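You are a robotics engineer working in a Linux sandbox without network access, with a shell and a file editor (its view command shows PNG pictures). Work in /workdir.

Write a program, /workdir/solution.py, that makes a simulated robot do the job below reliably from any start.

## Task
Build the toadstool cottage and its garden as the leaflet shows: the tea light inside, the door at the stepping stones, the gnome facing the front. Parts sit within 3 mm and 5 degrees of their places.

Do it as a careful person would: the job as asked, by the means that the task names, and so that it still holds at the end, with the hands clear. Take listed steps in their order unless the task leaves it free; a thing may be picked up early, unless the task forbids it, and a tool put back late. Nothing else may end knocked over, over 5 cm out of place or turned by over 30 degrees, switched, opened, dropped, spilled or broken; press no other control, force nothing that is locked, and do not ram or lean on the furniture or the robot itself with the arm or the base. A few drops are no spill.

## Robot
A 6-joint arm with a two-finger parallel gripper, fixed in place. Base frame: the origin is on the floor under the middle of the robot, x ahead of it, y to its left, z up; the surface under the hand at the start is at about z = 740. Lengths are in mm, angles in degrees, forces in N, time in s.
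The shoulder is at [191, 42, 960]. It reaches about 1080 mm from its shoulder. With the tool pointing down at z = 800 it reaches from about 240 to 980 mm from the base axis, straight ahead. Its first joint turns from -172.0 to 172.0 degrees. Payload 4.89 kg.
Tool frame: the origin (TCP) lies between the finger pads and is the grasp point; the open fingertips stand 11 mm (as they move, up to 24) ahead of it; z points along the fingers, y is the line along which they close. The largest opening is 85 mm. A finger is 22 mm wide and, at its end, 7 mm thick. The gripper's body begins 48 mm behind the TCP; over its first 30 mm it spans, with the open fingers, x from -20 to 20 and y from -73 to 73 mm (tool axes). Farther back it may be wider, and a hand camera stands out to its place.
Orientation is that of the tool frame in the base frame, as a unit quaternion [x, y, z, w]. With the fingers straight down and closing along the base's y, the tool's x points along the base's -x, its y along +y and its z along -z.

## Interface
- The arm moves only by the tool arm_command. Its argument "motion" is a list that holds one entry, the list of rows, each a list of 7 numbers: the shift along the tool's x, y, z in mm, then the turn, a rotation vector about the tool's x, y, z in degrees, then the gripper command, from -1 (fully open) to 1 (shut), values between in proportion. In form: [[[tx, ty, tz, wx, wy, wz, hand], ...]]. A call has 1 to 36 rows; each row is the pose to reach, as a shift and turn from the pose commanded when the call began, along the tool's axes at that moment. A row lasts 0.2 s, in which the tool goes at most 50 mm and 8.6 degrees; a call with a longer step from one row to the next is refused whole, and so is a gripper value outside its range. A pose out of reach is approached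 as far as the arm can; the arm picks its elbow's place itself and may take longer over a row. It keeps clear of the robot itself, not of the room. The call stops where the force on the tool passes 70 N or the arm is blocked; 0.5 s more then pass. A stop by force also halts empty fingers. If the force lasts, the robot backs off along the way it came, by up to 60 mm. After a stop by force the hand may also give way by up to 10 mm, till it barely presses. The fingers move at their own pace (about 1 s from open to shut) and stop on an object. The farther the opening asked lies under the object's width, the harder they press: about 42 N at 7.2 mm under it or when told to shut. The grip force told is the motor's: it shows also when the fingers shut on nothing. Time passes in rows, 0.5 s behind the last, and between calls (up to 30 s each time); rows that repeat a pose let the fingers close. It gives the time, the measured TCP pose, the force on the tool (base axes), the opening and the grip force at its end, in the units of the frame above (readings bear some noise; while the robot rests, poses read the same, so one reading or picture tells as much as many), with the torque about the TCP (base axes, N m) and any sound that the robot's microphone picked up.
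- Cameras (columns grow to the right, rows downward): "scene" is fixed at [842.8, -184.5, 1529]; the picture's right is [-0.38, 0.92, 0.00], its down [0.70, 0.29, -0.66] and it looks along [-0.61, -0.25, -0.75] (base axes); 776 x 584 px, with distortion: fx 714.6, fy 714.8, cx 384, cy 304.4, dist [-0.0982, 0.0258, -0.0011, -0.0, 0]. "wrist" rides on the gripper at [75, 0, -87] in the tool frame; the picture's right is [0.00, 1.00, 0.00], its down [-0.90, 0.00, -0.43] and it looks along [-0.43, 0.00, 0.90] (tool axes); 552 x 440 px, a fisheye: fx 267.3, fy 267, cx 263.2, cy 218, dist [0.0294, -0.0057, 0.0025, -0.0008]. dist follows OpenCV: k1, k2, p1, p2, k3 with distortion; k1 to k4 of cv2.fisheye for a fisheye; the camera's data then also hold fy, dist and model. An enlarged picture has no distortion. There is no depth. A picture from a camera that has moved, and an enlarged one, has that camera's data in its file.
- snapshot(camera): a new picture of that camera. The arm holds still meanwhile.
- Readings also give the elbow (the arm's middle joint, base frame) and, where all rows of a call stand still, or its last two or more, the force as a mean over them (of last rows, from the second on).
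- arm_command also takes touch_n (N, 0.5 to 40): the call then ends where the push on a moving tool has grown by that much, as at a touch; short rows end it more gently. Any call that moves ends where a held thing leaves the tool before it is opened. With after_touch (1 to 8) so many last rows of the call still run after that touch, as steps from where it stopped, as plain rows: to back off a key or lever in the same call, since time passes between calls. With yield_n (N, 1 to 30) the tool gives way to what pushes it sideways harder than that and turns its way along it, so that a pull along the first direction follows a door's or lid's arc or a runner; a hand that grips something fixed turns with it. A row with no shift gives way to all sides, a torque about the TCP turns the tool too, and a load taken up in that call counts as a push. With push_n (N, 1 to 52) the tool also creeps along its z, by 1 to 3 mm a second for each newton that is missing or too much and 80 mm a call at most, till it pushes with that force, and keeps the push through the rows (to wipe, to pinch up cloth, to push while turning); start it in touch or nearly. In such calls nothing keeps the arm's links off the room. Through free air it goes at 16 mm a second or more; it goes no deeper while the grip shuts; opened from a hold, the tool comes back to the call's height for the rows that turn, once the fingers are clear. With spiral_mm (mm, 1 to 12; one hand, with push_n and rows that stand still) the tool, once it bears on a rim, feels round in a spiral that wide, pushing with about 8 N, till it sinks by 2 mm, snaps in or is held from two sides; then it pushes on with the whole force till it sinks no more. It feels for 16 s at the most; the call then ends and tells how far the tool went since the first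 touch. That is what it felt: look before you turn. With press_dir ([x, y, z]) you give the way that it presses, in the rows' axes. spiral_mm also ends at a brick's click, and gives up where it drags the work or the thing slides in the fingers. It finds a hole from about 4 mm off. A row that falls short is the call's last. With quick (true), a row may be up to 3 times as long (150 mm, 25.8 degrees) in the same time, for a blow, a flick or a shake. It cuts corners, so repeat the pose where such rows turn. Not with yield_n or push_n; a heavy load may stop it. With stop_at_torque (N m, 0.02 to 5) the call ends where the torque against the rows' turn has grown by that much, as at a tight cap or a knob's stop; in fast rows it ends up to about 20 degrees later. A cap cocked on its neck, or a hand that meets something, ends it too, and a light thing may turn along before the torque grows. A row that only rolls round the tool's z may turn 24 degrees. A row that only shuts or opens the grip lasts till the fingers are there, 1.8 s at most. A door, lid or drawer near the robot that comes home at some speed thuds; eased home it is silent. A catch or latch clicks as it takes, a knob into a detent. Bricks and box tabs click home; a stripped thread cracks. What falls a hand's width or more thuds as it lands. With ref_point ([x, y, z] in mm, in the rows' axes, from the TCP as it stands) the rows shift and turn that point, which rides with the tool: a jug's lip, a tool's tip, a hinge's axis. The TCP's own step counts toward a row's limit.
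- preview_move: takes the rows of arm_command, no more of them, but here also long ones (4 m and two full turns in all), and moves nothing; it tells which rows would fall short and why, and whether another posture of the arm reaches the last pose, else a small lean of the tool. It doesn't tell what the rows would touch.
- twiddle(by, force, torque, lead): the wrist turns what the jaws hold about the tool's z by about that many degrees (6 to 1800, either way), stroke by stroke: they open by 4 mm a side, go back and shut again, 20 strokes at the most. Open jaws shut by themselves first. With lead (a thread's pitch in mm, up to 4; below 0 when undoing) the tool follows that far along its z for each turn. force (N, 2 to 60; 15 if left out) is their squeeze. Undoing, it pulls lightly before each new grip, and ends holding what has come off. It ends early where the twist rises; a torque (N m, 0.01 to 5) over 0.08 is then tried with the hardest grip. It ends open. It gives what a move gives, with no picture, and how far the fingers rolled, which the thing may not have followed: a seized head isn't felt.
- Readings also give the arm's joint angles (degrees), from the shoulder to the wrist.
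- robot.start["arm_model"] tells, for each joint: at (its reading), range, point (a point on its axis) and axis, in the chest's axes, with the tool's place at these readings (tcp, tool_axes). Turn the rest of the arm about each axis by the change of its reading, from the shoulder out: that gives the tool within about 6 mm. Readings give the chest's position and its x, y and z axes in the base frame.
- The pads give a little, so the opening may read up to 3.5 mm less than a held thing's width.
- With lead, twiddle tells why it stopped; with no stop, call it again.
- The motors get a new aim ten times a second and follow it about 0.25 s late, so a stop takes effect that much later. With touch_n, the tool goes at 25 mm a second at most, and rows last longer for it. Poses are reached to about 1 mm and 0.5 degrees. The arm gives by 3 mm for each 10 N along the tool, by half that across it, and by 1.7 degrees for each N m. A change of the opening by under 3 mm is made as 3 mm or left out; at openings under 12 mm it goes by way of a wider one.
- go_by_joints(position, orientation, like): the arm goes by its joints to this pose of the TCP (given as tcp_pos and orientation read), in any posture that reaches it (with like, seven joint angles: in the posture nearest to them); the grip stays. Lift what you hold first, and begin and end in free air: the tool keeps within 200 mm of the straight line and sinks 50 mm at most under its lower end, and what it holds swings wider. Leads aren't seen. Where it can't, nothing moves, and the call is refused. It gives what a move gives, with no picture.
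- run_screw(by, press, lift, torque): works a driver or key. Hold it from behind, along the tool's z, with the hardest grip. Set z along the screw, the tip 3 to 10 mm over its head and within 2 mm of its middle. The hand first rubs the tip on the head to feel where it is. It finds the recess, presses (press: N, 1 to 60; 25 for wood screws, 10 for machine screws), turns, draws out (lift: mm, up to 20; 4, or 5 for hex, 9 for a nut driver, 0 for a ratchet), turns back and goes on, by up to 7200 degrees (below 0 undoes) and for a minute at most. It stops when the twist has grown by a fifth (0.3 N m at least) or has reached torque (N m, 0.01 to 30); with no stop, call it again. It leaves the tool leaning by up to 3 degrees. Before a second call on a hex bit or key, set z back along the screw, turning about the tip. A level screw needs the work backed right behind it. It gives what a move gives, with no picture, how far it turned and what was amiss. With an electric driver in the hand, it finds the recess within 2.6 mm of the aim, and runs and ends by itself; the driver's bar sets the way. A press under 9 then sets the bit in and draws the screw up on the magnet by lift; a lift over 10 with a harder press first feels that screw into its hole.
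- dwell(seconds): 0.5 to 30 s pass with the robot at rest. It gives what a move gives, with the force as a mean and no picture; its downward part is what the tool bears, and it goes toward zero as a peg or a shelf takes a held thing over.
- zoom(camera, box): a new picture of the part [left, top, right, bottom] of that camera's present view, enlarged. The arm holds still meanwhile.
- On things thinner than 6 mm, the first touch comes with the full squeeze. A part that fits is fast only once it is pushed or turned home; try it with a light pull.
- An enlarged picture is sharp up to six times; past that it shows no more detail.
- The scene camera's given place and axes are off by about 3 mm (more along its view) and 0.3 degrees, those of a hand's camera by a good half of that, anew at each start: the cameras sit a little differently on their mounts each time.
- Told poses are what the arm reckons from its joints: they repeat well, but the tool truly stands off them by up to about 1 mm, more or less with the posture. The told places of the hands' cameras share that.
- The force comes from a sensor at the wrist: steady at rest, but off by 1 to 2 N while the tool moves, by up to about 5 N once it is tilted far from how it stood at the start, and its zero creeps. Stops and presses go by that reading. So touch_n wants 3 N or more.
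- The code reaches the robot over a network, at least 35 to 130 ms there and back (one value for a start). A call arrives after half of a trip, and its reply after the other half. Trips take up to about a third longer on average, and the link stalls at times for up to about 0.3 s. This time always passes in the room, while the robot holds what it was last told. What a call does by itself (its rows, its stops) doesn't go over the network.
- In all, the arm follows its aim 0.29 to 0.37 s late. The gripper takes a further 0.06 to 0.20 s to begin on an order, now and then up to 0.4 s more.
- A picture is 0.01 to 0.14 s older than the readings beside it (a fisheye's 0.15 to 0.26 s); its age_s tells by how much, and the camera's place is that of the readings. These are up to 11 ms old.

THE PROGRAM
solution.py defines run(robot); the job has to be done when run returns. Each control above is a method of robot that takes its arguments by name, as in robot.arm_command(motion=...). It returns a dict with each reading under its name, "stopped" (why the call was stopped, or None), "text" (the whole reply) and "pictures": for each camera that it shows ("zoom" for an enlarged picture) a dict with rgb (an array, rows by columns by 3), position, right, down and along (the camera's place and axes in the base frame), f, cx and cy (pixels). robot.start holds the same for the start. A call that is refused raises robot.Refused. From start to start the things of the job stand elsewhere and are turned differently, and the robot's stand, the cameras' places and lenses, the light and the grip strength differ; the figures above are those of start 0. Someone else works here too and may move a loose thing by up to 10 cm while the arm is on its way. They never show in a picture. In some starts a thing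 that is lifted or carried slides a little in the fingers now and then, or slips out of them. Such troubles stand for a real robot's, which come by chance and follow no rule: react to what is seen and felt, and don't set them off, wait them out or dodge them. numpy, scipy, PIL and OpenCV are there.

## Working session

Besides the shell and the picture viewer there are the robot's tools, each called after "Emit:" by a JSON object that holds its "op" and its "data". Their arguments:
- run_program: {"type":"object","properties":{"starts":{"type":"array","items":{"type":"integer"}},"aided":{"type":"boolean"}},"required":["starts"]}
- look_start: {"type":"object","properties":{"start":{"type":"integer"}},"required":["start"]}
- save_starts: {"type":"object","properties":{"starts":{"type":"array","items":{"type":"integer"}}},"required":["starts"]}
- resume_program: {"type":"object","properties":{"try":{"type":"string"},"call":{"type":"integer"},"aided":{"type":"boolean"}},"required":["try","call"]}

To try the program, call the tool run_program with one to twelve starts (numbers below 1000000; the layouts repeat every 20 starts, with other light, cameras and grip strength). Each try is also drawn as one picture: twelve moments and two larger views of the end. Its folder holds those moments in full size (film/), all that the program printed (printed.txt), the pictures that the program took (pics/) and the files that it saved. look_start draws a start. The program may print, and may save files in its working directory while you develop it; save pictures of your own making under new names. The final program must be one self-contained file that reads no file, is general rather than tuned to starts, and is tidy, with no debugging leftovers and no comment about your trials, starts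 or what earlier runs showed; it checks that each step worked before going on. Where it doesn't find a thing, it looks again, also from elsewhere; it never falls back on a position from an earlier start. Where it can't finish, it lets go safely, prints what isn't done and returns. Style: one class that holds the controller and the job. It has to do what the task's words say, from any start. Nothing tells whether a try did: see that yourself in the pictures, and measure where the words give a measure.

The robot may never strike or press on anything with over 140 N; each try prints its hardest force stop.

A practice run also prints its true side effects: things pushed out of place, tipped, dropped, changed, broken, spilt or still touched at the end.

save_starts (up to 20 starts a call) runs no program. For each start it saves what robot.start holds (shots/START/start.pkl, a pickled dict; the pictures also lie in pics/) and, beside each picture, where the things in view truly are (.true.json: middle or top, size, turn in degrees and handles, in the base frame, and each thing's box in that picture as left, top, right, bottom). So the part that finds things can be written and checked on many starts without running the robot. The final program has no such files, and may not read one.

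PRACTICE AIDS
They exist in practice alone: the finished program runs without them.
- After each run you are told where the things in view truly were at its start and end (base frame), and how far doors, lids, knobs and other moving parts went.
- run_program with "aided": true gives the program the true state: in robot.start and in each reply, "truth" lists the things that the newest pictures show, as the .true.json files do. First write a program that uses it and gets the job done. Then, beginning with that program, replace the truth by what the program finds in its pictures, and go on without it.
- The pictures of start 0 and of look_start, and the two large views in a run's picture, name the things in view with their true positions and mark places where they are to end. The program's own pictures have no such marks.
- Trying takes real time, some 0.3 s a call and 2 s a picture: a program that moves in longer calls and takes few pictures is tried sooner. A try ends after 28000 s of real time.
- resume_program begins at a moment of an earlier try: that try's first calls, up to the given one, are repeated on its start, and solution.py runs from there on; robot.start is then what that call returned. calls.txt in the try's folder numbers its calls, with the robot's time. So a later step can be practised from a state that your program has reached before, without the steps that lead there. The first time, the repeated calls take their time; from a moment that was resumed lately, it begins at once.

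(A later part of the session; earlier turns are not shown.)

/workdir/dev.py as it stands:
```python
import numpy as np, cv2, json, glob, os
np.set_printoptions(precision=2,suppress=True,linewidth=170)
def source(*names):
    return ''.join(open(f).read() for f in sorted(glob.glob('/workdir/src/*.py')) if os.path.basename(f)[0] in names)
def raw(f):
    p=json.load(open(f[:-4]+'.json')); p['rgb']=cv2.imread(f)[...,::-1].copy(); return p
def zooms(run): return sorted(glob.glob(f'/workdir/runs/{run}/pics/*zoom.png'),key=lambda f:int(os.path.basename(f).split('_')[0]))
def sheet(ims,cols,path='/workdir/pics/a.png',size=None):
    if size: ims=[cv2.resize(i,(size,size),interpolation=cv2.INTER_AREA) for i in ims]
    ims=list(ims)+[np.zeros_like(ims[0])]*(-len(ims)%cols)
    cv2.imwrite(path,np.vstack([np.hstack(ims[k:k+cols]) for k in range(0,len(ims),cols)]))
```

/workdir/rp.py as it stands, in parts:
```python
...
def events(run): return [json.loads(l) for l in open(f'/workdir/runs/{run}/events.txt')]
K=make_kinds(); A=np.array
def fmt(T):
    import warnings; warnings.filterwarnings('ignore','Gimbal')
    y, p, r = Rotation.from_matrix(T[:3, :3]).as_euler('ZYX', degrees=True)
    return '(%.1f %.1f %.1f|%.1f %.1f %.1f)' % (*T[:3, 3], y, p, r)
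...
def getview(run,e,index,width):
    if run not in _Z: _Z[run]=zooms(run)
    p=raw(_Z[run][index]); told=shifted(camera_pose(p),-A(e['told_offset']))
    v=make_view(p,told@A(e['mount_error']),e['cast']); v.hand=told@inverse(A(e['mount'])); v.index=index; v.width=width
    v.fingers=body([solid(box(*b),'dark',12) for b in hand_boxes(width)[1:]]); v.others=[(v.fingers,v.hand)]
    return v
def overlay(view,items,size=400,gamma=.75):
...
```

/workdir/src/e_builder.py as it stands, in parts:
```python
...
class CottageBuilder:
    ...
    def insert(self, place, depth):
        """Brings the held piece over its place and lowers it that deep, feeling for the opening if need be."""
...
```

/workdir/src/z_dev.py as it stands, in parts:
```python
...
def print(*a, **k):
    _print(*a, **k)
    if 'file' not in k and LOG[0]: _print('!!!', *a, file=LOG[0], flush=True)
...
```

View /workdir/pics/a.png

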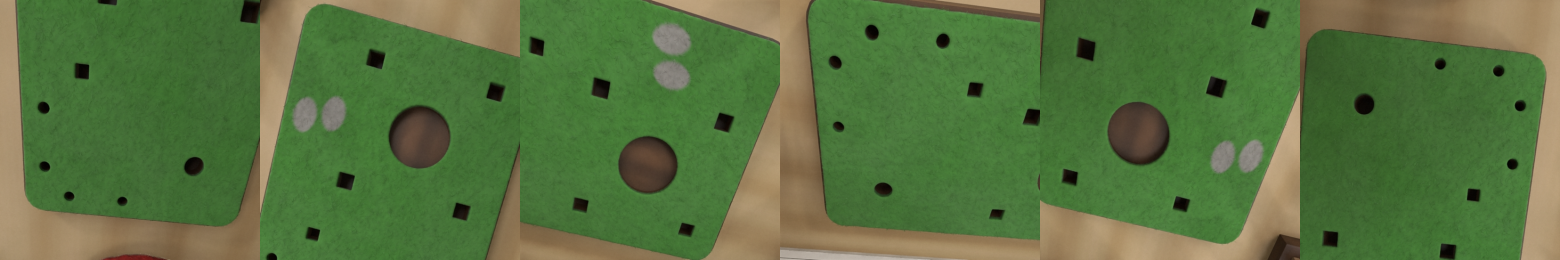

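```bash
cd /workdir && python - <<'E'
from rp import *
ims=[]
for run in ('015_start0','015_start2'):
    E=events(run)
    H=[e for e in E if e['ev']=='held' and e['kind']=='gnome']
    for e in (H[0],H[3]):
        v=getview(run,e,*e['views'][0]); ims.append(overlay(v,[(K['gnome'].shape,v.hand@A(e['result']))]))
    F=[e for e in E if e['ev']=='fit' and e['kind']=='gnome']
    v=getview(run,F[3],*F[3]['views'][-1]); ims.insert(-2,overlay(v,[(K['gnome'].shape,A(F[3]['result']))]))
    v=getview(run,F[4],*F[4]['views'][-1]); ims.append(overlay(v,[(K['gnome'].shape,A(F[4]['result']))]))
    print(fmt(A(F[3]['result'])),fmt(A(F[3]['plate'])))
sheet(ims,4)
E
grep -A12 "STEP gnome" runs/015_start0/log.txt | cut -c1-150
```

```text
(433.3 -378.9 746.9|170.0 0.0 0.0) (322.2 -564.6 765.9|0.2 0.0 0.0)
(447.1 -497.6 750.1|-0.4 0.0 0.0) (321.7 -715.5 766.1|0.1 0.0 0.0)
1008  1091 STEP gnome cpu 82
1015  1097   fit gnome [130] (433.2 -379.1 746.9|148.2 0.0 0.0) 0.70 moved [ 0.24 -0.2   0.41] 
1020  1102   fit gnome [130, 131] (433.3 -378.8 746.9|170.9 0.0 0.0) 0.63 moved [0.08 0.23 0.  ] 
1029  1110   fit gnome [130, 131, 132] (433.2 -378.8 746.9|170.7 0.0 0.0) 0.64 moved [-0.11  0.01  0.  ] 
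1031  1110   plan 26.1s cost 5.8 grip (-3.6 3.6 41.9|135.0 15.0 0.0) 38 hand (242.4 -511.3 795.8|135.2 15.0 0.0)
1037  1136   fit gnome [130, 131, 132, 133] (433.3 -378.9 746.9|170.0 0.0 0.0) 0.65 moved [ 0.12 -0.05  0.  ] 
1042  1146    fingers 20 20.5
1044  1148   held [134] 20.5 (5.8 -0.3 -41.7|-134.0 11.0 10.5) moved [-0.   -0.34  0.  ] 0.61 
1051  1158   held [134] 20.5 (6.3 -1.0 -44.1|-134.4 9.1 9.8) moved [ 0.47 -0.77 -2.33] 0.61 
1051  1158   held [135] 20.5 (6.6 -0.3 -42.8|-134.4 9.7 10.3) moved [ 0.81 -0.06 -1.12] 0.38 
1051  1158   held [135] 20.5 (5.8 -0.9 -41.7|-133.9 10.5 10.9) moved [ 0.  -0.6 -0. ] 0.36 
1058  1170    stop 4 to z 792.7 at [241.7, -511.7, 794.6] [1.5, -0.9, -0.5] 20.5 
1058  1170   seated (0.0 0.0 -1.1|0.1 -0.0 0.0)
```

View /workdir/pics/a.png

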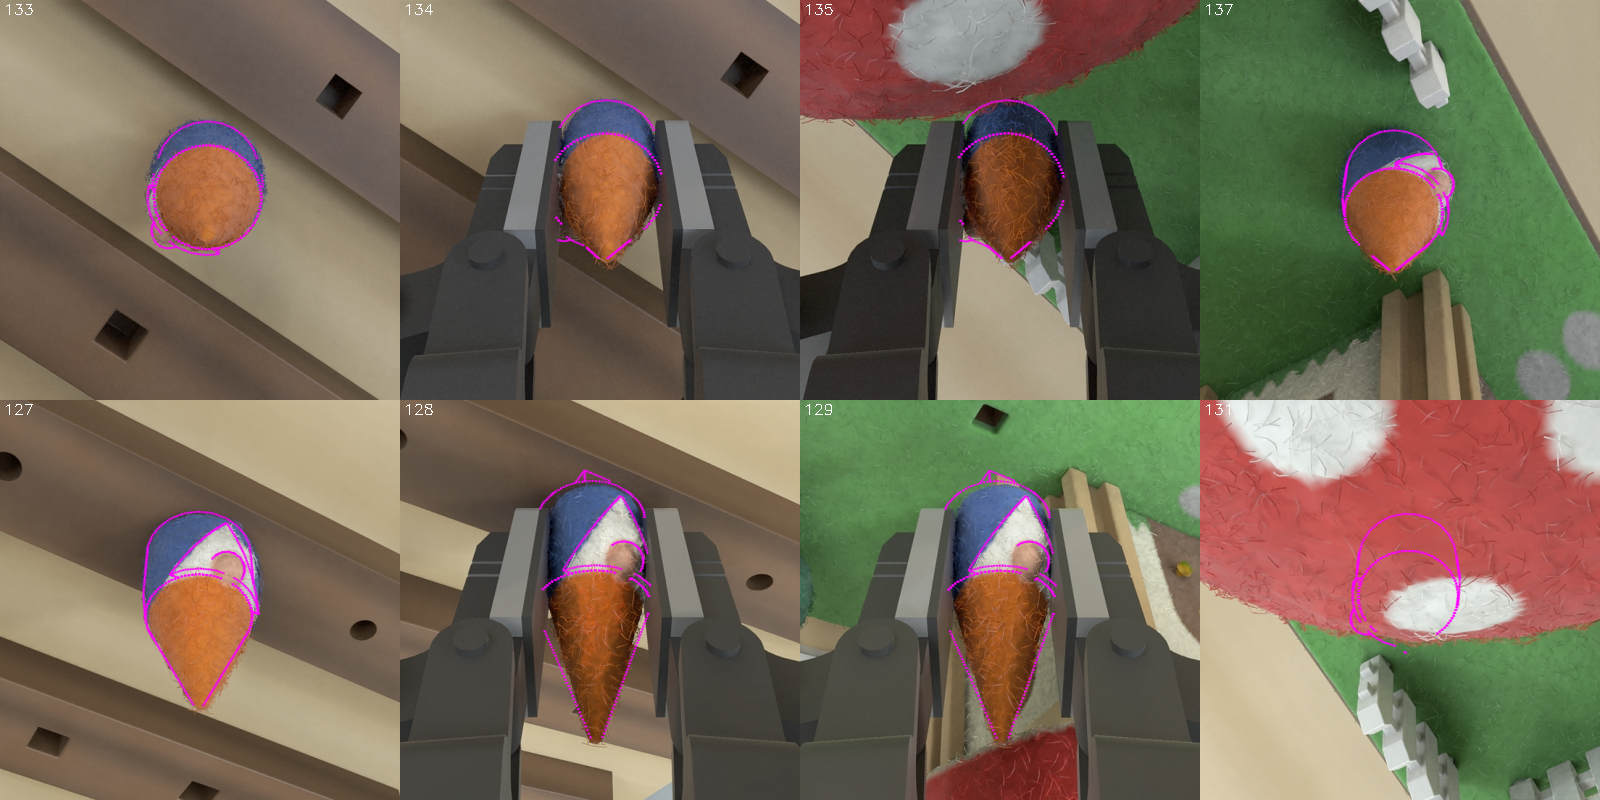

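```bash
cd /workdir && ls && cat build.sh && cat src/a_geometry.py src/b_kit.py
```

```text
build.sh
dev.py
geo.py
lg.sh
lib0.py
pics
rp.py
runs
shots
side.py
solution.py
src
start0
t1.py
t10.py
t11.py
t12.py
t13.py
t14.py
t2.py
t3.py
t4.py
t5.py
t6.py
t7.py
t8.py
t9.py
#!/bin/sh
cd /workdir
if [ "$1" = final ]; then cat src/[a-y]_*.py > solution.py; else cat src/*.py > solution.py; fi
python -c "import ast;ast.parse(open('/workdir/solution.py').read())" && wc -l solution.py
"""Builds the toadstool cottage night light and its garden, in the order of its leaflet.

Every piece of the kit is described as a few convex solids.  The same description serves to find the
piece in the hand camera's pictures (by its edges and colours) and to choose grips that keep the hand
clear of everything else.  Poses are 4 x 4 matrices; lengths are in mm and angles in degrees.
"""
import itertools
from types import SimpleNamespace as Record

import cv2
import numpy as np
from scipy.spatial import ConvexHull
from scipy.spatial.transform import Rotation


# ---------------------------------------------------------------------------------------------- poses

def pose(x=0.0, y=0.0, z=0.0, yaw=0.0, pitch=0.0, roll=0.0):
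    T = np.eye(4)
    T[:3, :3] = Rotation.from_euler("ZYX", [yaw, pitch, roll], degrees=True).as_matrix()
    T[:3, 3] = x, y, z
    return T


def nudge(v):
    """The pose given by a shift and a rotation vector."""
    T = np.eye(4)
    T[:3, :3] = Rotation.from_rotvec(v[3:6], degrees=True).as_matrix()
    T[:3, 3] = v[:3]
    return T


def inverse(T):
    return np.linalg.inv(T)


def apply(T, points):
    return np.asarray(points, float) @ T[:3, :3].T + T[:3, 3]


def shifted(T, by):
    moved = T.copy()
    moved[:3, 3] += by
    return moved


def raised(T, height):
    return shifted(T, (0, 0, height))


def unit(v):
    return v / (np.linalg.norm(v, axis=-1, keepdims=True) + 1e-12)


def wrap(angle):
    return (angle + 180) % 360 - 180


def heading(T):
    return np.degrees(np.arctan2(-T[0, 1], T[1, 1]))


def lean(T):
    return np.degrees(np.arccos(np.clip(T[2, 2], -1, 1)))


def distance(A, B):
    return np.linalg.norm(A[:3, 3] - B[:3, 3])


def angle_between(A, B):
    return np.degrees(Rotation.from_matrix(A[:3, :3].T @ B[:3, :3]).magnitude())


def turned_about(T, point, yaw):
    pivot = pose(*point)
    return pivot @ pose(yaw=yaw) @ inverse(pivot) @ T


# --------------------------------------------------------------------------------------------- solids

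def solid(corners, colour, step=1.0):
    """A convex solid: its planes, points along its edges and points on its skin."""
    corners = np.asarray(corners, float)
    hull = ConvexHull(corners)
    normals = hull.equations[:, :3]
    edges = []
    for i, k in itertools.product(range(len(normals)), range(3)):
        j = hull.neighbors[i, k]
        bend = normals[i] @ normals[j]
        if j > i and bend < 1 - 1e-6:
            a, b = corners[np.delete(hull.simplices[i], k)]
            count = int(round(np.linalg.norm(b - a) / step))
            for t in (np.arange(count) + 0.5) / max(count, 1):
                edges.append(np.r_[a + t * (b - a), unit(b - a), normals[i], normals[j], bend < 0.7])
    triangles = corners[hull.simplices]
    areas = np.linalg.norm(np.cross(*(triangles[:, 1:] - triangles[:, :1]).swapaxes(0, 1)), axis=1) / 2
    count = max(8, int(areas.sum() / (2 * step) ** 2))
    face = np.searchsorted(np.cumsum(areas), (np.arange(count) + 0.5) / count * areas.sum())
    spread = np.arange(count)[:, None] * [0.7548776662, 0.5698402910] % 1
    spread = np.where(spread.sum(1, keepdims=True) > 1, 1 - spread, spread)
    skin = np.einsum("nk,nkd->nd", np.c_[spread, 1 - spread.sum(1)], triangles[face])
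    middle = (corners.min(0) + corners.max(0)) / 2
    return Record(planes=np.unique(hull.equations.round(6), axis=0), edges=np.reshape(edges, (-1, 13)),
                  skin=np.c_[skin, normals[face]], colour=colour, middle=middle,
                  radius=np.linalg.norm(corners - middle, axis=1).max())


def placed(s, T):
    """The solid, moved to that pose."""
    turned = lambda columns: (columns.reshape(-1, 3) @ T[:3, :3].T).reshape(columns.shape)
    return Record(planes=s.planes @ inverse(T), colour=s.colour, middle=apply(T, s.middle), radius=s.radius,
                  edges=np.c_[apply(T, s.edges[:, :3]), turned(s.edges[:, 3:12]), s.edges[:, 12]],
                  skin=np.c_[apply(T, s.skin[:, :3]), turned(s.skin[:, 3:])])


def box(xs, ys, zs):
    return np.array(list(itertools.product(xs, ys, zs)), float)


def lathe(profile, x=0.0, y=0.0, sides=24):
    """Corners of a body of revolution, from (radius, height) pairs."""
    a = np.arange(sides) * 2 * np.pi / sides
    grow = 1 + (np.pi / sides) ** 2 / 3
    return np.vstack([np.c_[x + grow * r * np.cos(a), y + grow * r * np.sin(a), np.full(sides, z)]
                      for r, z in profile])


def ball(x, y, z, radius):
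    a = np.radians(np.arange(-80, 81, 20))
    return lathe(zip(radius * np.cos(a), z + radius * np.sin(a)), x, y, 16)


def slab(outline, z0, z1):
    return np.array([(x, y, z) for x, y in outline for z in (z0, z1)])


def round_peg(radius, length, x=0.0):
    return lathe([(radius - 1, 0), (radius, 1), (radius, length)], x, sides=16)


def square_peg(half, length):
    foot = (1.1 - half, half - 1.1)
    return np.vstack([box(foot, foot, [0]), box((-half, half), (-half, half), (1.1, length))])


def round_hole(x, y, radius, z=0.0, colour="dark"):
    return solid(lathe([(radius, z), (radius, z + 0.15)], x, y, 16 if radius < 8 else 40), colour, 0.7)


def square_hole(x, y, half):
    return solid(box((x - half, x + half), (y - half, y + half), (0, 0.15)), "dark", 0.7)


def body(solids):
    """Several solids as one rigid body."""
    edges = np.vstack([s.edges for s in solids])
    skin = np.vstack([s.skin for s in solids])
    cloud = np.vstack([edges[:, :3], skin[:, :3]])
    cloud = cloud[np.unique((cloud / 2).round(), axis=0, return_index=True)[1]]
    middle = (cloud.min(0) + cloud.max(0)) / 2
    return Record(solids=solids, edges=edges, skin=skin, cloud=cloud, middle=middle,
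                  colours=np.concatenate([[s.colour] * len(s.skin) for s in solids]),
                  radius=np.linalg.norm(cloud - middle, axis=1).max())


def thinned(rows, most):
    """Indices of evenly spread rows."""
    return np.linspace(0, len(rows) - 1, min(most, len(rows))).round().astype(int)


def share_inside(points, bodies):
    """The share of the points that lie well inside any of the placed bodies."""
    inside = np.zeros(len(points), bool)
    for shape, T in bodies:
        local = apply(inverse(T), points)
        for s in shape.solids:
            if np.linalg.norm(local - s.middle, axis=1).min() < s.radius:
                inside |= (local @ s.planes[:, :3].T + s.planes[:, 3]).max(1) < 0.5
    return inside.mean()


def hidden(points, eye, bodies, slack):
    """Which of the points the placed bodies hide from the eye."""
    blocked = np.zeros(len(points), bool)
    points = points + slack * unit(eye - points)
    for shape, T in bodies:
        back = inverse(T)
        starts = apply(back, points)
        rays = apply(back, eye) - starts
        ahead, lengths = unit(rays), np.linalg.norm(rays, axis=1)

        def passing(item):
            to = item.middle - starts
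            along = np.clip(np.sum(to * ahead, 1), 0, lengths)
            return ~blocked & (np.linalg.norm(to - along[:, None] * ahead, axis=1) < item.radius)

        if not passing(shape).any():
            continue
        for s in shape.solids:
            near = np.flatnonzero(passing(s))
            outside = starts[near] @ s.planes[:, :3].T + s.planes[:, 3] + 0.03
            rate = rays[near] @ s.planes[:, :3].T
            t = -outside / np.where(np.abs(rate) < 1e-9, 1e-9, rate)
            enters = np.where(rate < -1e-9, t, 0).max(1, initial=0)
            blocked[near] = enters < np.where(rate < -1e-9, 1, t).min(1, initial=1)
    return blocked


def visible_edges(shape, T, eye, others=()):
    """Points of the body's creases and outline seen from the eye, with their directions (body frame)."""
    E = shape.edges
    to_eye = apply(inverse(T), eye) - E[:, :3]
    first, second = np.sum(E[:, 6:9] * to_eye, 1) > 0, np.sum(E[:, 9:12] * to_eye, 1) > 0
    E = E[(first != second) | (first & (E[:, 12] > 0))]
    return E[~hidden(apply(T, E[:, :3]), eye, [(shape, T), *others], 0.4), :6]


def visible_skin(shape, T, eye, most=400):
    """Points of the body's skin that face the eye and are seen from it, with their colours."""
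    S = shape.skin
    facing = np.sum(S[:, 3:] * unit(apply(inverse(T), eye) - S[:, :3]), 1)
    keep = np.flatnonzero(facing > 0.35)
    keep = keep[::1 + len(keep) // most]
    keep = keep[~hidden(apply(T, S[keep, :3]), eye, [(shape, T)], 0.02)]
    return S[keep, :3], shape.colours[keep]


# -------------------------------------------------------------------------------------------- the kit
# A piece's frame has its origin under its middle and z up; the gnome and the door face along y.

PEG = 12.0
PLATE_THICKNESS = 19.0
BOARD_THICKNESS = 6.7
BOARD_HALF = (300, 285)
POST_HOLES = [(38, -38), (-38, -38), (38, 38), (-38, 38)]
FENCE_HOLES = [(-153, 20), (-153, 56), (-134, 72), (-98, 72)]
TRUNK_HOLE = (-124, -24)
GNOME_HOLE = (-76, 50)
POST_HEIGHT = 67.0
RECESS_DEPTH = 6.5


def plate_holes():
    return [round_hole(0, 0, 19.4), round_hole(*TRUNK_HOLE, 6.35), square_hole(*GNOME_HOLE, 4),
            *(square_hole(x, y, 5) for x, y in POST_HOLES), *(round_hole(x, y, 3.4) for x, y in FENCE_HOLES)]


def plate_solids():
    """The base plate, about the middle of the tea light's recess at the level of the lawn."""
    corners = [(x, y, 0) for x in (-153.5, 49.5) for y in (-49.5, 73.8)]
    outline = np.vstack([lathe([(11.5, 0)], x, y)[:, :2] for x, y, _ in corners])
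    oval = lathe([(1, 0)])[:, :2] * (10.5, 7.3)
    return [solid(slab(outline, -PLATE_THICKNESS, -0.6), "rack", 2.5), solid(slab(outline, -0.6, 0), "lawn", 2.5),
            *(solid(slab(oval + at, 0, 0.15), "grey") for at in ((0, 55), (-5, 72))), *plate_holes()]


def post_solids():
    rails = [box((3.45 * x, 8.9 * x), (3.45 * y, 8.9 * y), (PEG, 79)) for x in (-1, 1) for y in (-1, 1)]
    return [solid(square_peg(4.6, PEG), "wood"), *(solid(rail, "wood", 1.2) for rail in rails),
            solid(box((-4.6, 4.6), (-4.6, 4.6), (PEG, 79)), "wood", 1.2),
            solid(lathe([(3.4, 79), (3.4, 86), (2.4, 87)], sides=16), "wood", 0.7)]


def tea_light_solids():
    return [solid(lathe([(17.5, 0), (18.2, 0.7), (18.2, 16.5), (17.5, 17.2)], sides=32), "white"),
            solid(lathe([(2, 18), (3.9, 23), (3, 28), (0.6, 34)], sides=12), "yellow")]


def arch(half, foot, top, proud, colour):
    a = np.radians(np.arange(0, 181, 15))
    outline = [(-half, foot), (half, foot), *zip(half * np.cos(a), top - half + half * np.sin(a))]
    return solid([(x, y, z) for x, z in outline for y in (-proud, proud)], colour)


def wall_solids(door):
    sheet = solid(box((-33, 33), (-3, 3), (0, 64)), "cream", 1.2)
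    if door:
        return [sheet, arch(15, 0.5, 47, 3.15, "bark"), arch(4.7, 30, 39.5, 3.3, "yellow")]
    return [sheet, arch(12, 25, 54, 3.15, "bark"), arch(10, 27, 52, 3.3, "yellow")]


def frame_solids():
    """Sectors round the middle hole, with the peg holes marked on both faces."""
    a = np.radians(np.arange(0, 361, 15))
    ring = np.c_[np.cos(a), np.sin(a)]
    rim = 50 * ring / np.abs(ring).max(1, keepdims=True)
    sectors = [solid(slab([*(26.95 * ring[k:k + 2]), *rim[k:k + 2]], 0, 10), "board", 1.2) for k in range(24)]
    for s in sectors:
        s.edges = s.edges[(np.abs(s.edges[:, :2]).max(1) > 49.9) & (np.abs(s.edges[:, 5]) < 0.5)
                          | (np.hypot(*s.edges[:, :2].T) < 27.0) & (np.abs(s.edges[:, 5]) < 0.5)]
    return sectors + [round_hole(x, y, 3.8, z) for x, y in POST_HOLES for z in (-0.15, 10)]


def dome_height(r):
    return 9 + 45 * np.sqrt(1 - (r / 70.2) ** 2)


def roof_solids():
    radii = 70.2 * np.sin(np.radians(np.arange(9, 90.1, 9)).clip(0, 1.5707))
    solids = [solid(lathe([(69, 6), *zip(radii, dome_height(radii))], sides=48), "red", 2),
              solid(lathe([(25, 0), (26, 1), (26, 6)], sides=32), "wood", 2),
              solid(lathe([(11, 52), (11, 74)]), "bark"), round_hole(0, 0, 3.4, 74)]
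    for k in range(12):
        r, radial = (33, 7.8) if k % 2 == 0 else (57, 6.6)
        spot = np.vstack([lathe([(s, 0)], sides=16)[:, :2] for s in (0.5, 1)]) * (radial, 8.4) + (r, 0)
        skin = np.c_[spot, dome_height(np.hypot(*spot.T)) + 0.3]
        solids.append(solid(apply(pose(yaw=30 * k), np.vstack([skin, [0.9 * r, 0, dome_height(r) - 5]])), "white"))
    return solids


def puff_solids():
    balls = [(0, 18, 6.2), (-1.8, 25.5, 8.7), (2.5, 35, 7.2)]
    return [solid(round_peg(2.9, 13), "wood", 0.6), *(solid(ball(x, 0, z, r), "grey", 0.7) for x, z, r in balls)]


def trunk_solids():
    return [solid(round_peg(5.9, 32), "bark", 0.8),
            solid(lathe([(3.4, 32), (3.4, 82), (2.4, 83)], sides=16), "bark", 0.8)]


def tier_solids(radius, top_radius, height):
    profile = [(radius - 2.5, 0), (radius, 3.5), (radius, 7), (top_radius, height)]
    cone = solid(lathe(profile, sides=32), "fir")
    ends = (-0.15, height) if top_radius > 4 else (-0.15,)
    return [cone, *(round_hole(0, 0, 3.75, z) for z in ends)]


def fence_solids():
    picket = [(-3.55, PEG), (3.55, PEG), (-3.55, 37), (3.55, 37), (-0.5, 42), (0.5, 42)]
    pickets = [[(at + x, y, z) for x, z in picket for y in (-3, 3)] for at in (-18, -6, 6, 18)]
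    rails = [box((-24.1, 24.1), (-1.5, 1.5), (z - 2, z + 2)) for z in (20, 31)]
    return [solid(corners, "white", 0.8) for corners in (*pickets, *rails, *(round_peg(3, PEG, x) for x in (-18, 18)))]


def gnome_solids():
    beard = [(12.7 * np.sin(a), 12.7 * np.cos(a), z) for z in np.linspace(16.5, 36.5, 6)
             for a in np.linspace(-1, 1, 9) * (z - 16.3) / 20.5]
    return [solid(square_peg(3.5, PEG), "wood", 0.7),
            solid(lathe([(11.3, PEG), (12.2, 13.5), (12.2, 28), (11.3, 36.6)]), "blue", 0.7),
            solid(lathe([(11.3, 36.6), (0.9, 62.5)]), "orange", 0.7),
            solid([*beard, (0, 0, 26)], "cream", 0.5), solid(ball(0, 11.8, 33.5, 3.7), "pink", 0.4)]


def lying_poses(shape, rolls):
    """The ways in which the body comes to rest on a flat surface, other than upright."""
    centre = shape.skin[:, :3].mean(0)
    rests = []
    for roll in rolls:
        poses = [pose(pitch=pitch) @ pose(yaw=roll) for pitch in range(50, 184, 2)]
        heights = np.array([apply(T, centre)[2] - apply(T, shape.cloud)[:, 2].min() for T in poses])
        for k in range(1, len(poses) - 1):
            if heights[k] == heights[max(0, k - 8):k + 9].min() and (k < 60 or roll == rolls[0]):
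                rests.append(shifted(poses[k], (0, 0, heights[k]) - apply(poses[k], centre)))
    return rests


def pinch(at, width, bite, direction=0, play=90, cost=0.0):
    """A place to grip a piece.

    at: the middle of the grip; width: the piece's width there; bite: how far the fingertips should reach
    past the middle; direction: the closing line's turn from y, which may vary by the play.
    """
    return Record(at=at, width=width, bite=bite, direction=direction, play=play, cost=cost)


def kind(name, solids, turns, pinches, rolls=(0,), squeeze=None):
    """A sort of piece.

    turns: how many turns about its axis look alike (0 for a round piece); rolls: the turns about that
    axis with which it may lie; squeeze: for a soft piece, how far under its width the fingers may close.
    """
    shape = body(solids)
    return Record(name=name, shape=shape, turns=turns, pinches=pinches, squeeze=squeeze,
                  lying=lying_poses(shape, rolls))


def make_kinds():
    """All sorts of pieces, the ones that are easiest to tell coming first."""
    wall = [pinch((0, 0, 56), 6, 8, play=0), pinch((0, 0, 46), 66, 6, 90, 0, cost=8)]
    fence = [pinch((0, 0, 30), 6, 8, play=0), pinch((0, 0, 31), 48.2, 4, 90, 0, cost=8)]
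    frame = [pinch(apply(pose(yaw=a), (0, 38.4, 5)), 23, 8, a, 0) for a in range(0, 360, 90)]
    return {k.name: k for k in (
        kind("roof", roof_solids(), 6, [pinch((0, 0, 65), 22, 8)], ()),
        kind("ceiling frame", frame_solids(), 4, frame, ()),
        kind("door wall", wall_solids(True), 2, wall, (90,)),
        kind("window wall", wall_solids(False), 2, wall, (90,)),
        kind("post", post_solids(), 4, [pinch((0, 0, 70), 18, 8, a, 0) for a in (0, 90)]),
        kind("tea light", tea_light_solids(), 0, [pinch((0, 0, 13), 36.4, 4.5)]),
        kind("large fir tier", tier_solids(27.3, 11, 22), 0, [pinch((0, 0, 5.5), 54, 3.5)]),
        kind("middle fir tier", tier_solids(22.3, 9, 20), 0, [pinch((0, 0, 5.5), 44, 3.5)]),
        kind("top fir tier", tier_solids(16.2, 2, 28), 0, [pinch((0, 0, 5.5), 32, 3.5)]),
        kind("fence", fence_solids(), 2, fence, (90,)),
        kind("gnome", gnome_solids(), 1, [pinch((0, 0, 23), 24, 7, 90)], range(0, 360, 45), squeeze=4),
        kind("fir trunk", trunk_solids(), 0, [pinch((0, 0, 72), 6.8, 10)]),
        kind("smoke puff", puff_solids(), 1, [pinch((-1.8, 0, 25.5), 17, 5)], range(0, 360, 90)))}


def make_racks(kinds):
    """The racks that the pieces come in.  A slot is a kind's name and the pose in which that kind stands."""
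    def rack(turns, bars, slots, spare=(), covered=False):
        bare = body([solid(bar, "rack", 2) for bar in bars])
        loaded = body(bare.solids + [placed(s, T) for name, T in slots for s in kinds[name].shape.solids])
        return Record(bare=bare, shape=loaded, cue=loaded if covered else bare, turns=turns, slots=[*slots, *spare])

    def row(*items):
        return [(name, pose(x, y, 3)) for name, x, y in items]

    return [rack(1, [box((-143, 143), (-16, 16), (0, 15))],
                 row(("fence", -111, 0), ("fence", -33, 0), ("fir trunk", 125, 0)),
                 row(("gnome", 33.3, 0), ("smoke puff", 80, 0))),
            rack(2, [box((-93, 93), (-17.8, 17.8), (0, 15))], row(*(("post", x, 0) for x in (-75, -25, 25, 75)))),
            rack(1, [box((-45, 45), (-75, 75), (0, 13))],
                 row(("door wall", 0, 57), *(("window wall", 0, y) for y in (19, -19, -57)))),
            rack(2, [box((x - 3.8, x + 3.8), (-60, 60), (0, 9)) for x in (-25, 25)],
                 [("ceiling frame", pose(z=9))], covered=True)]


def make_board():
    """The board under the kit; only the skin along its rim tells where it lies."""
    sheet = solid(box(*((-half, half) for half in BOARD_HALF), (-BOARD_THICKNESS, 0)), "board", 4)
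    sheet.skin = sheet.skin[(np.abs(sheet.skin[:, :2]) - BOARD_HALF).max(1) > -12]
    return body([sheet])


def make_leaflet():
    return body([solid(apply(pose(roll=29), box((-207, 207), (-2, 0), (0, 302))), "white", 3)])


def make_steps():
    """The leaflet's steps: the kind, its place on the plate, how far it slides in, and the steps that bear it."""
    steps = []

    def add(name, place, depth, hosts=()):
        steps.append(Record(name=name, place=place, depth=depth, hosts=hosts, piece=None))
        return steps[-1]

    posts = [add("post", pose(x, y, -PEG), PEG) for x, y in POST_HOLES]
    add("tea light", pose(z=-RECESS_DEPTH), RECESS_DEPTH)
    for name, a, b, yaw in (("window wall", 0, 1, 180), ("window wall", 0, 2, -90), ("window wall", 1, 3, 90),
                            ("door wall", 2, 3, 0)):
        add(name, pose(*np.add(POST_HOLES[a], POST_HOLES[b]) / 2, 0, yaw), POST_HEIGHT, (posts[a], posts[b]))
    frame = add("ceiling frame", pose(z=POST_HEIGHT), 8, posts)
    roof = add("roof", pose(z=POST_HEIGHT + 0.5), 9.5, (frame,))
    add("smoke puff", pose(z=POST_HEIGHT + 74.5 - PEG), PEG, (roof,))
    trunk = add("fir trunk", pose(*TRUNK_HOLE, -PEG), PEG)
    for name, height in (("large fir tier", 20), ("middle fir tier", 42), ("top fir tier", 62)):
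        add(name, pose(*TRUNK_HOLE, height), 71 - height, (trunk,))
    for first, yaw in ((0, 90), (2, 0)):
        add("fence", pose(*np.mean(FENCE_HOLES[first:first + 2], 0), -PEG, yaw), PEG)
    add("gnome", pose(*GNOME_HOLE, -PEG), PEG)
    return steps
```

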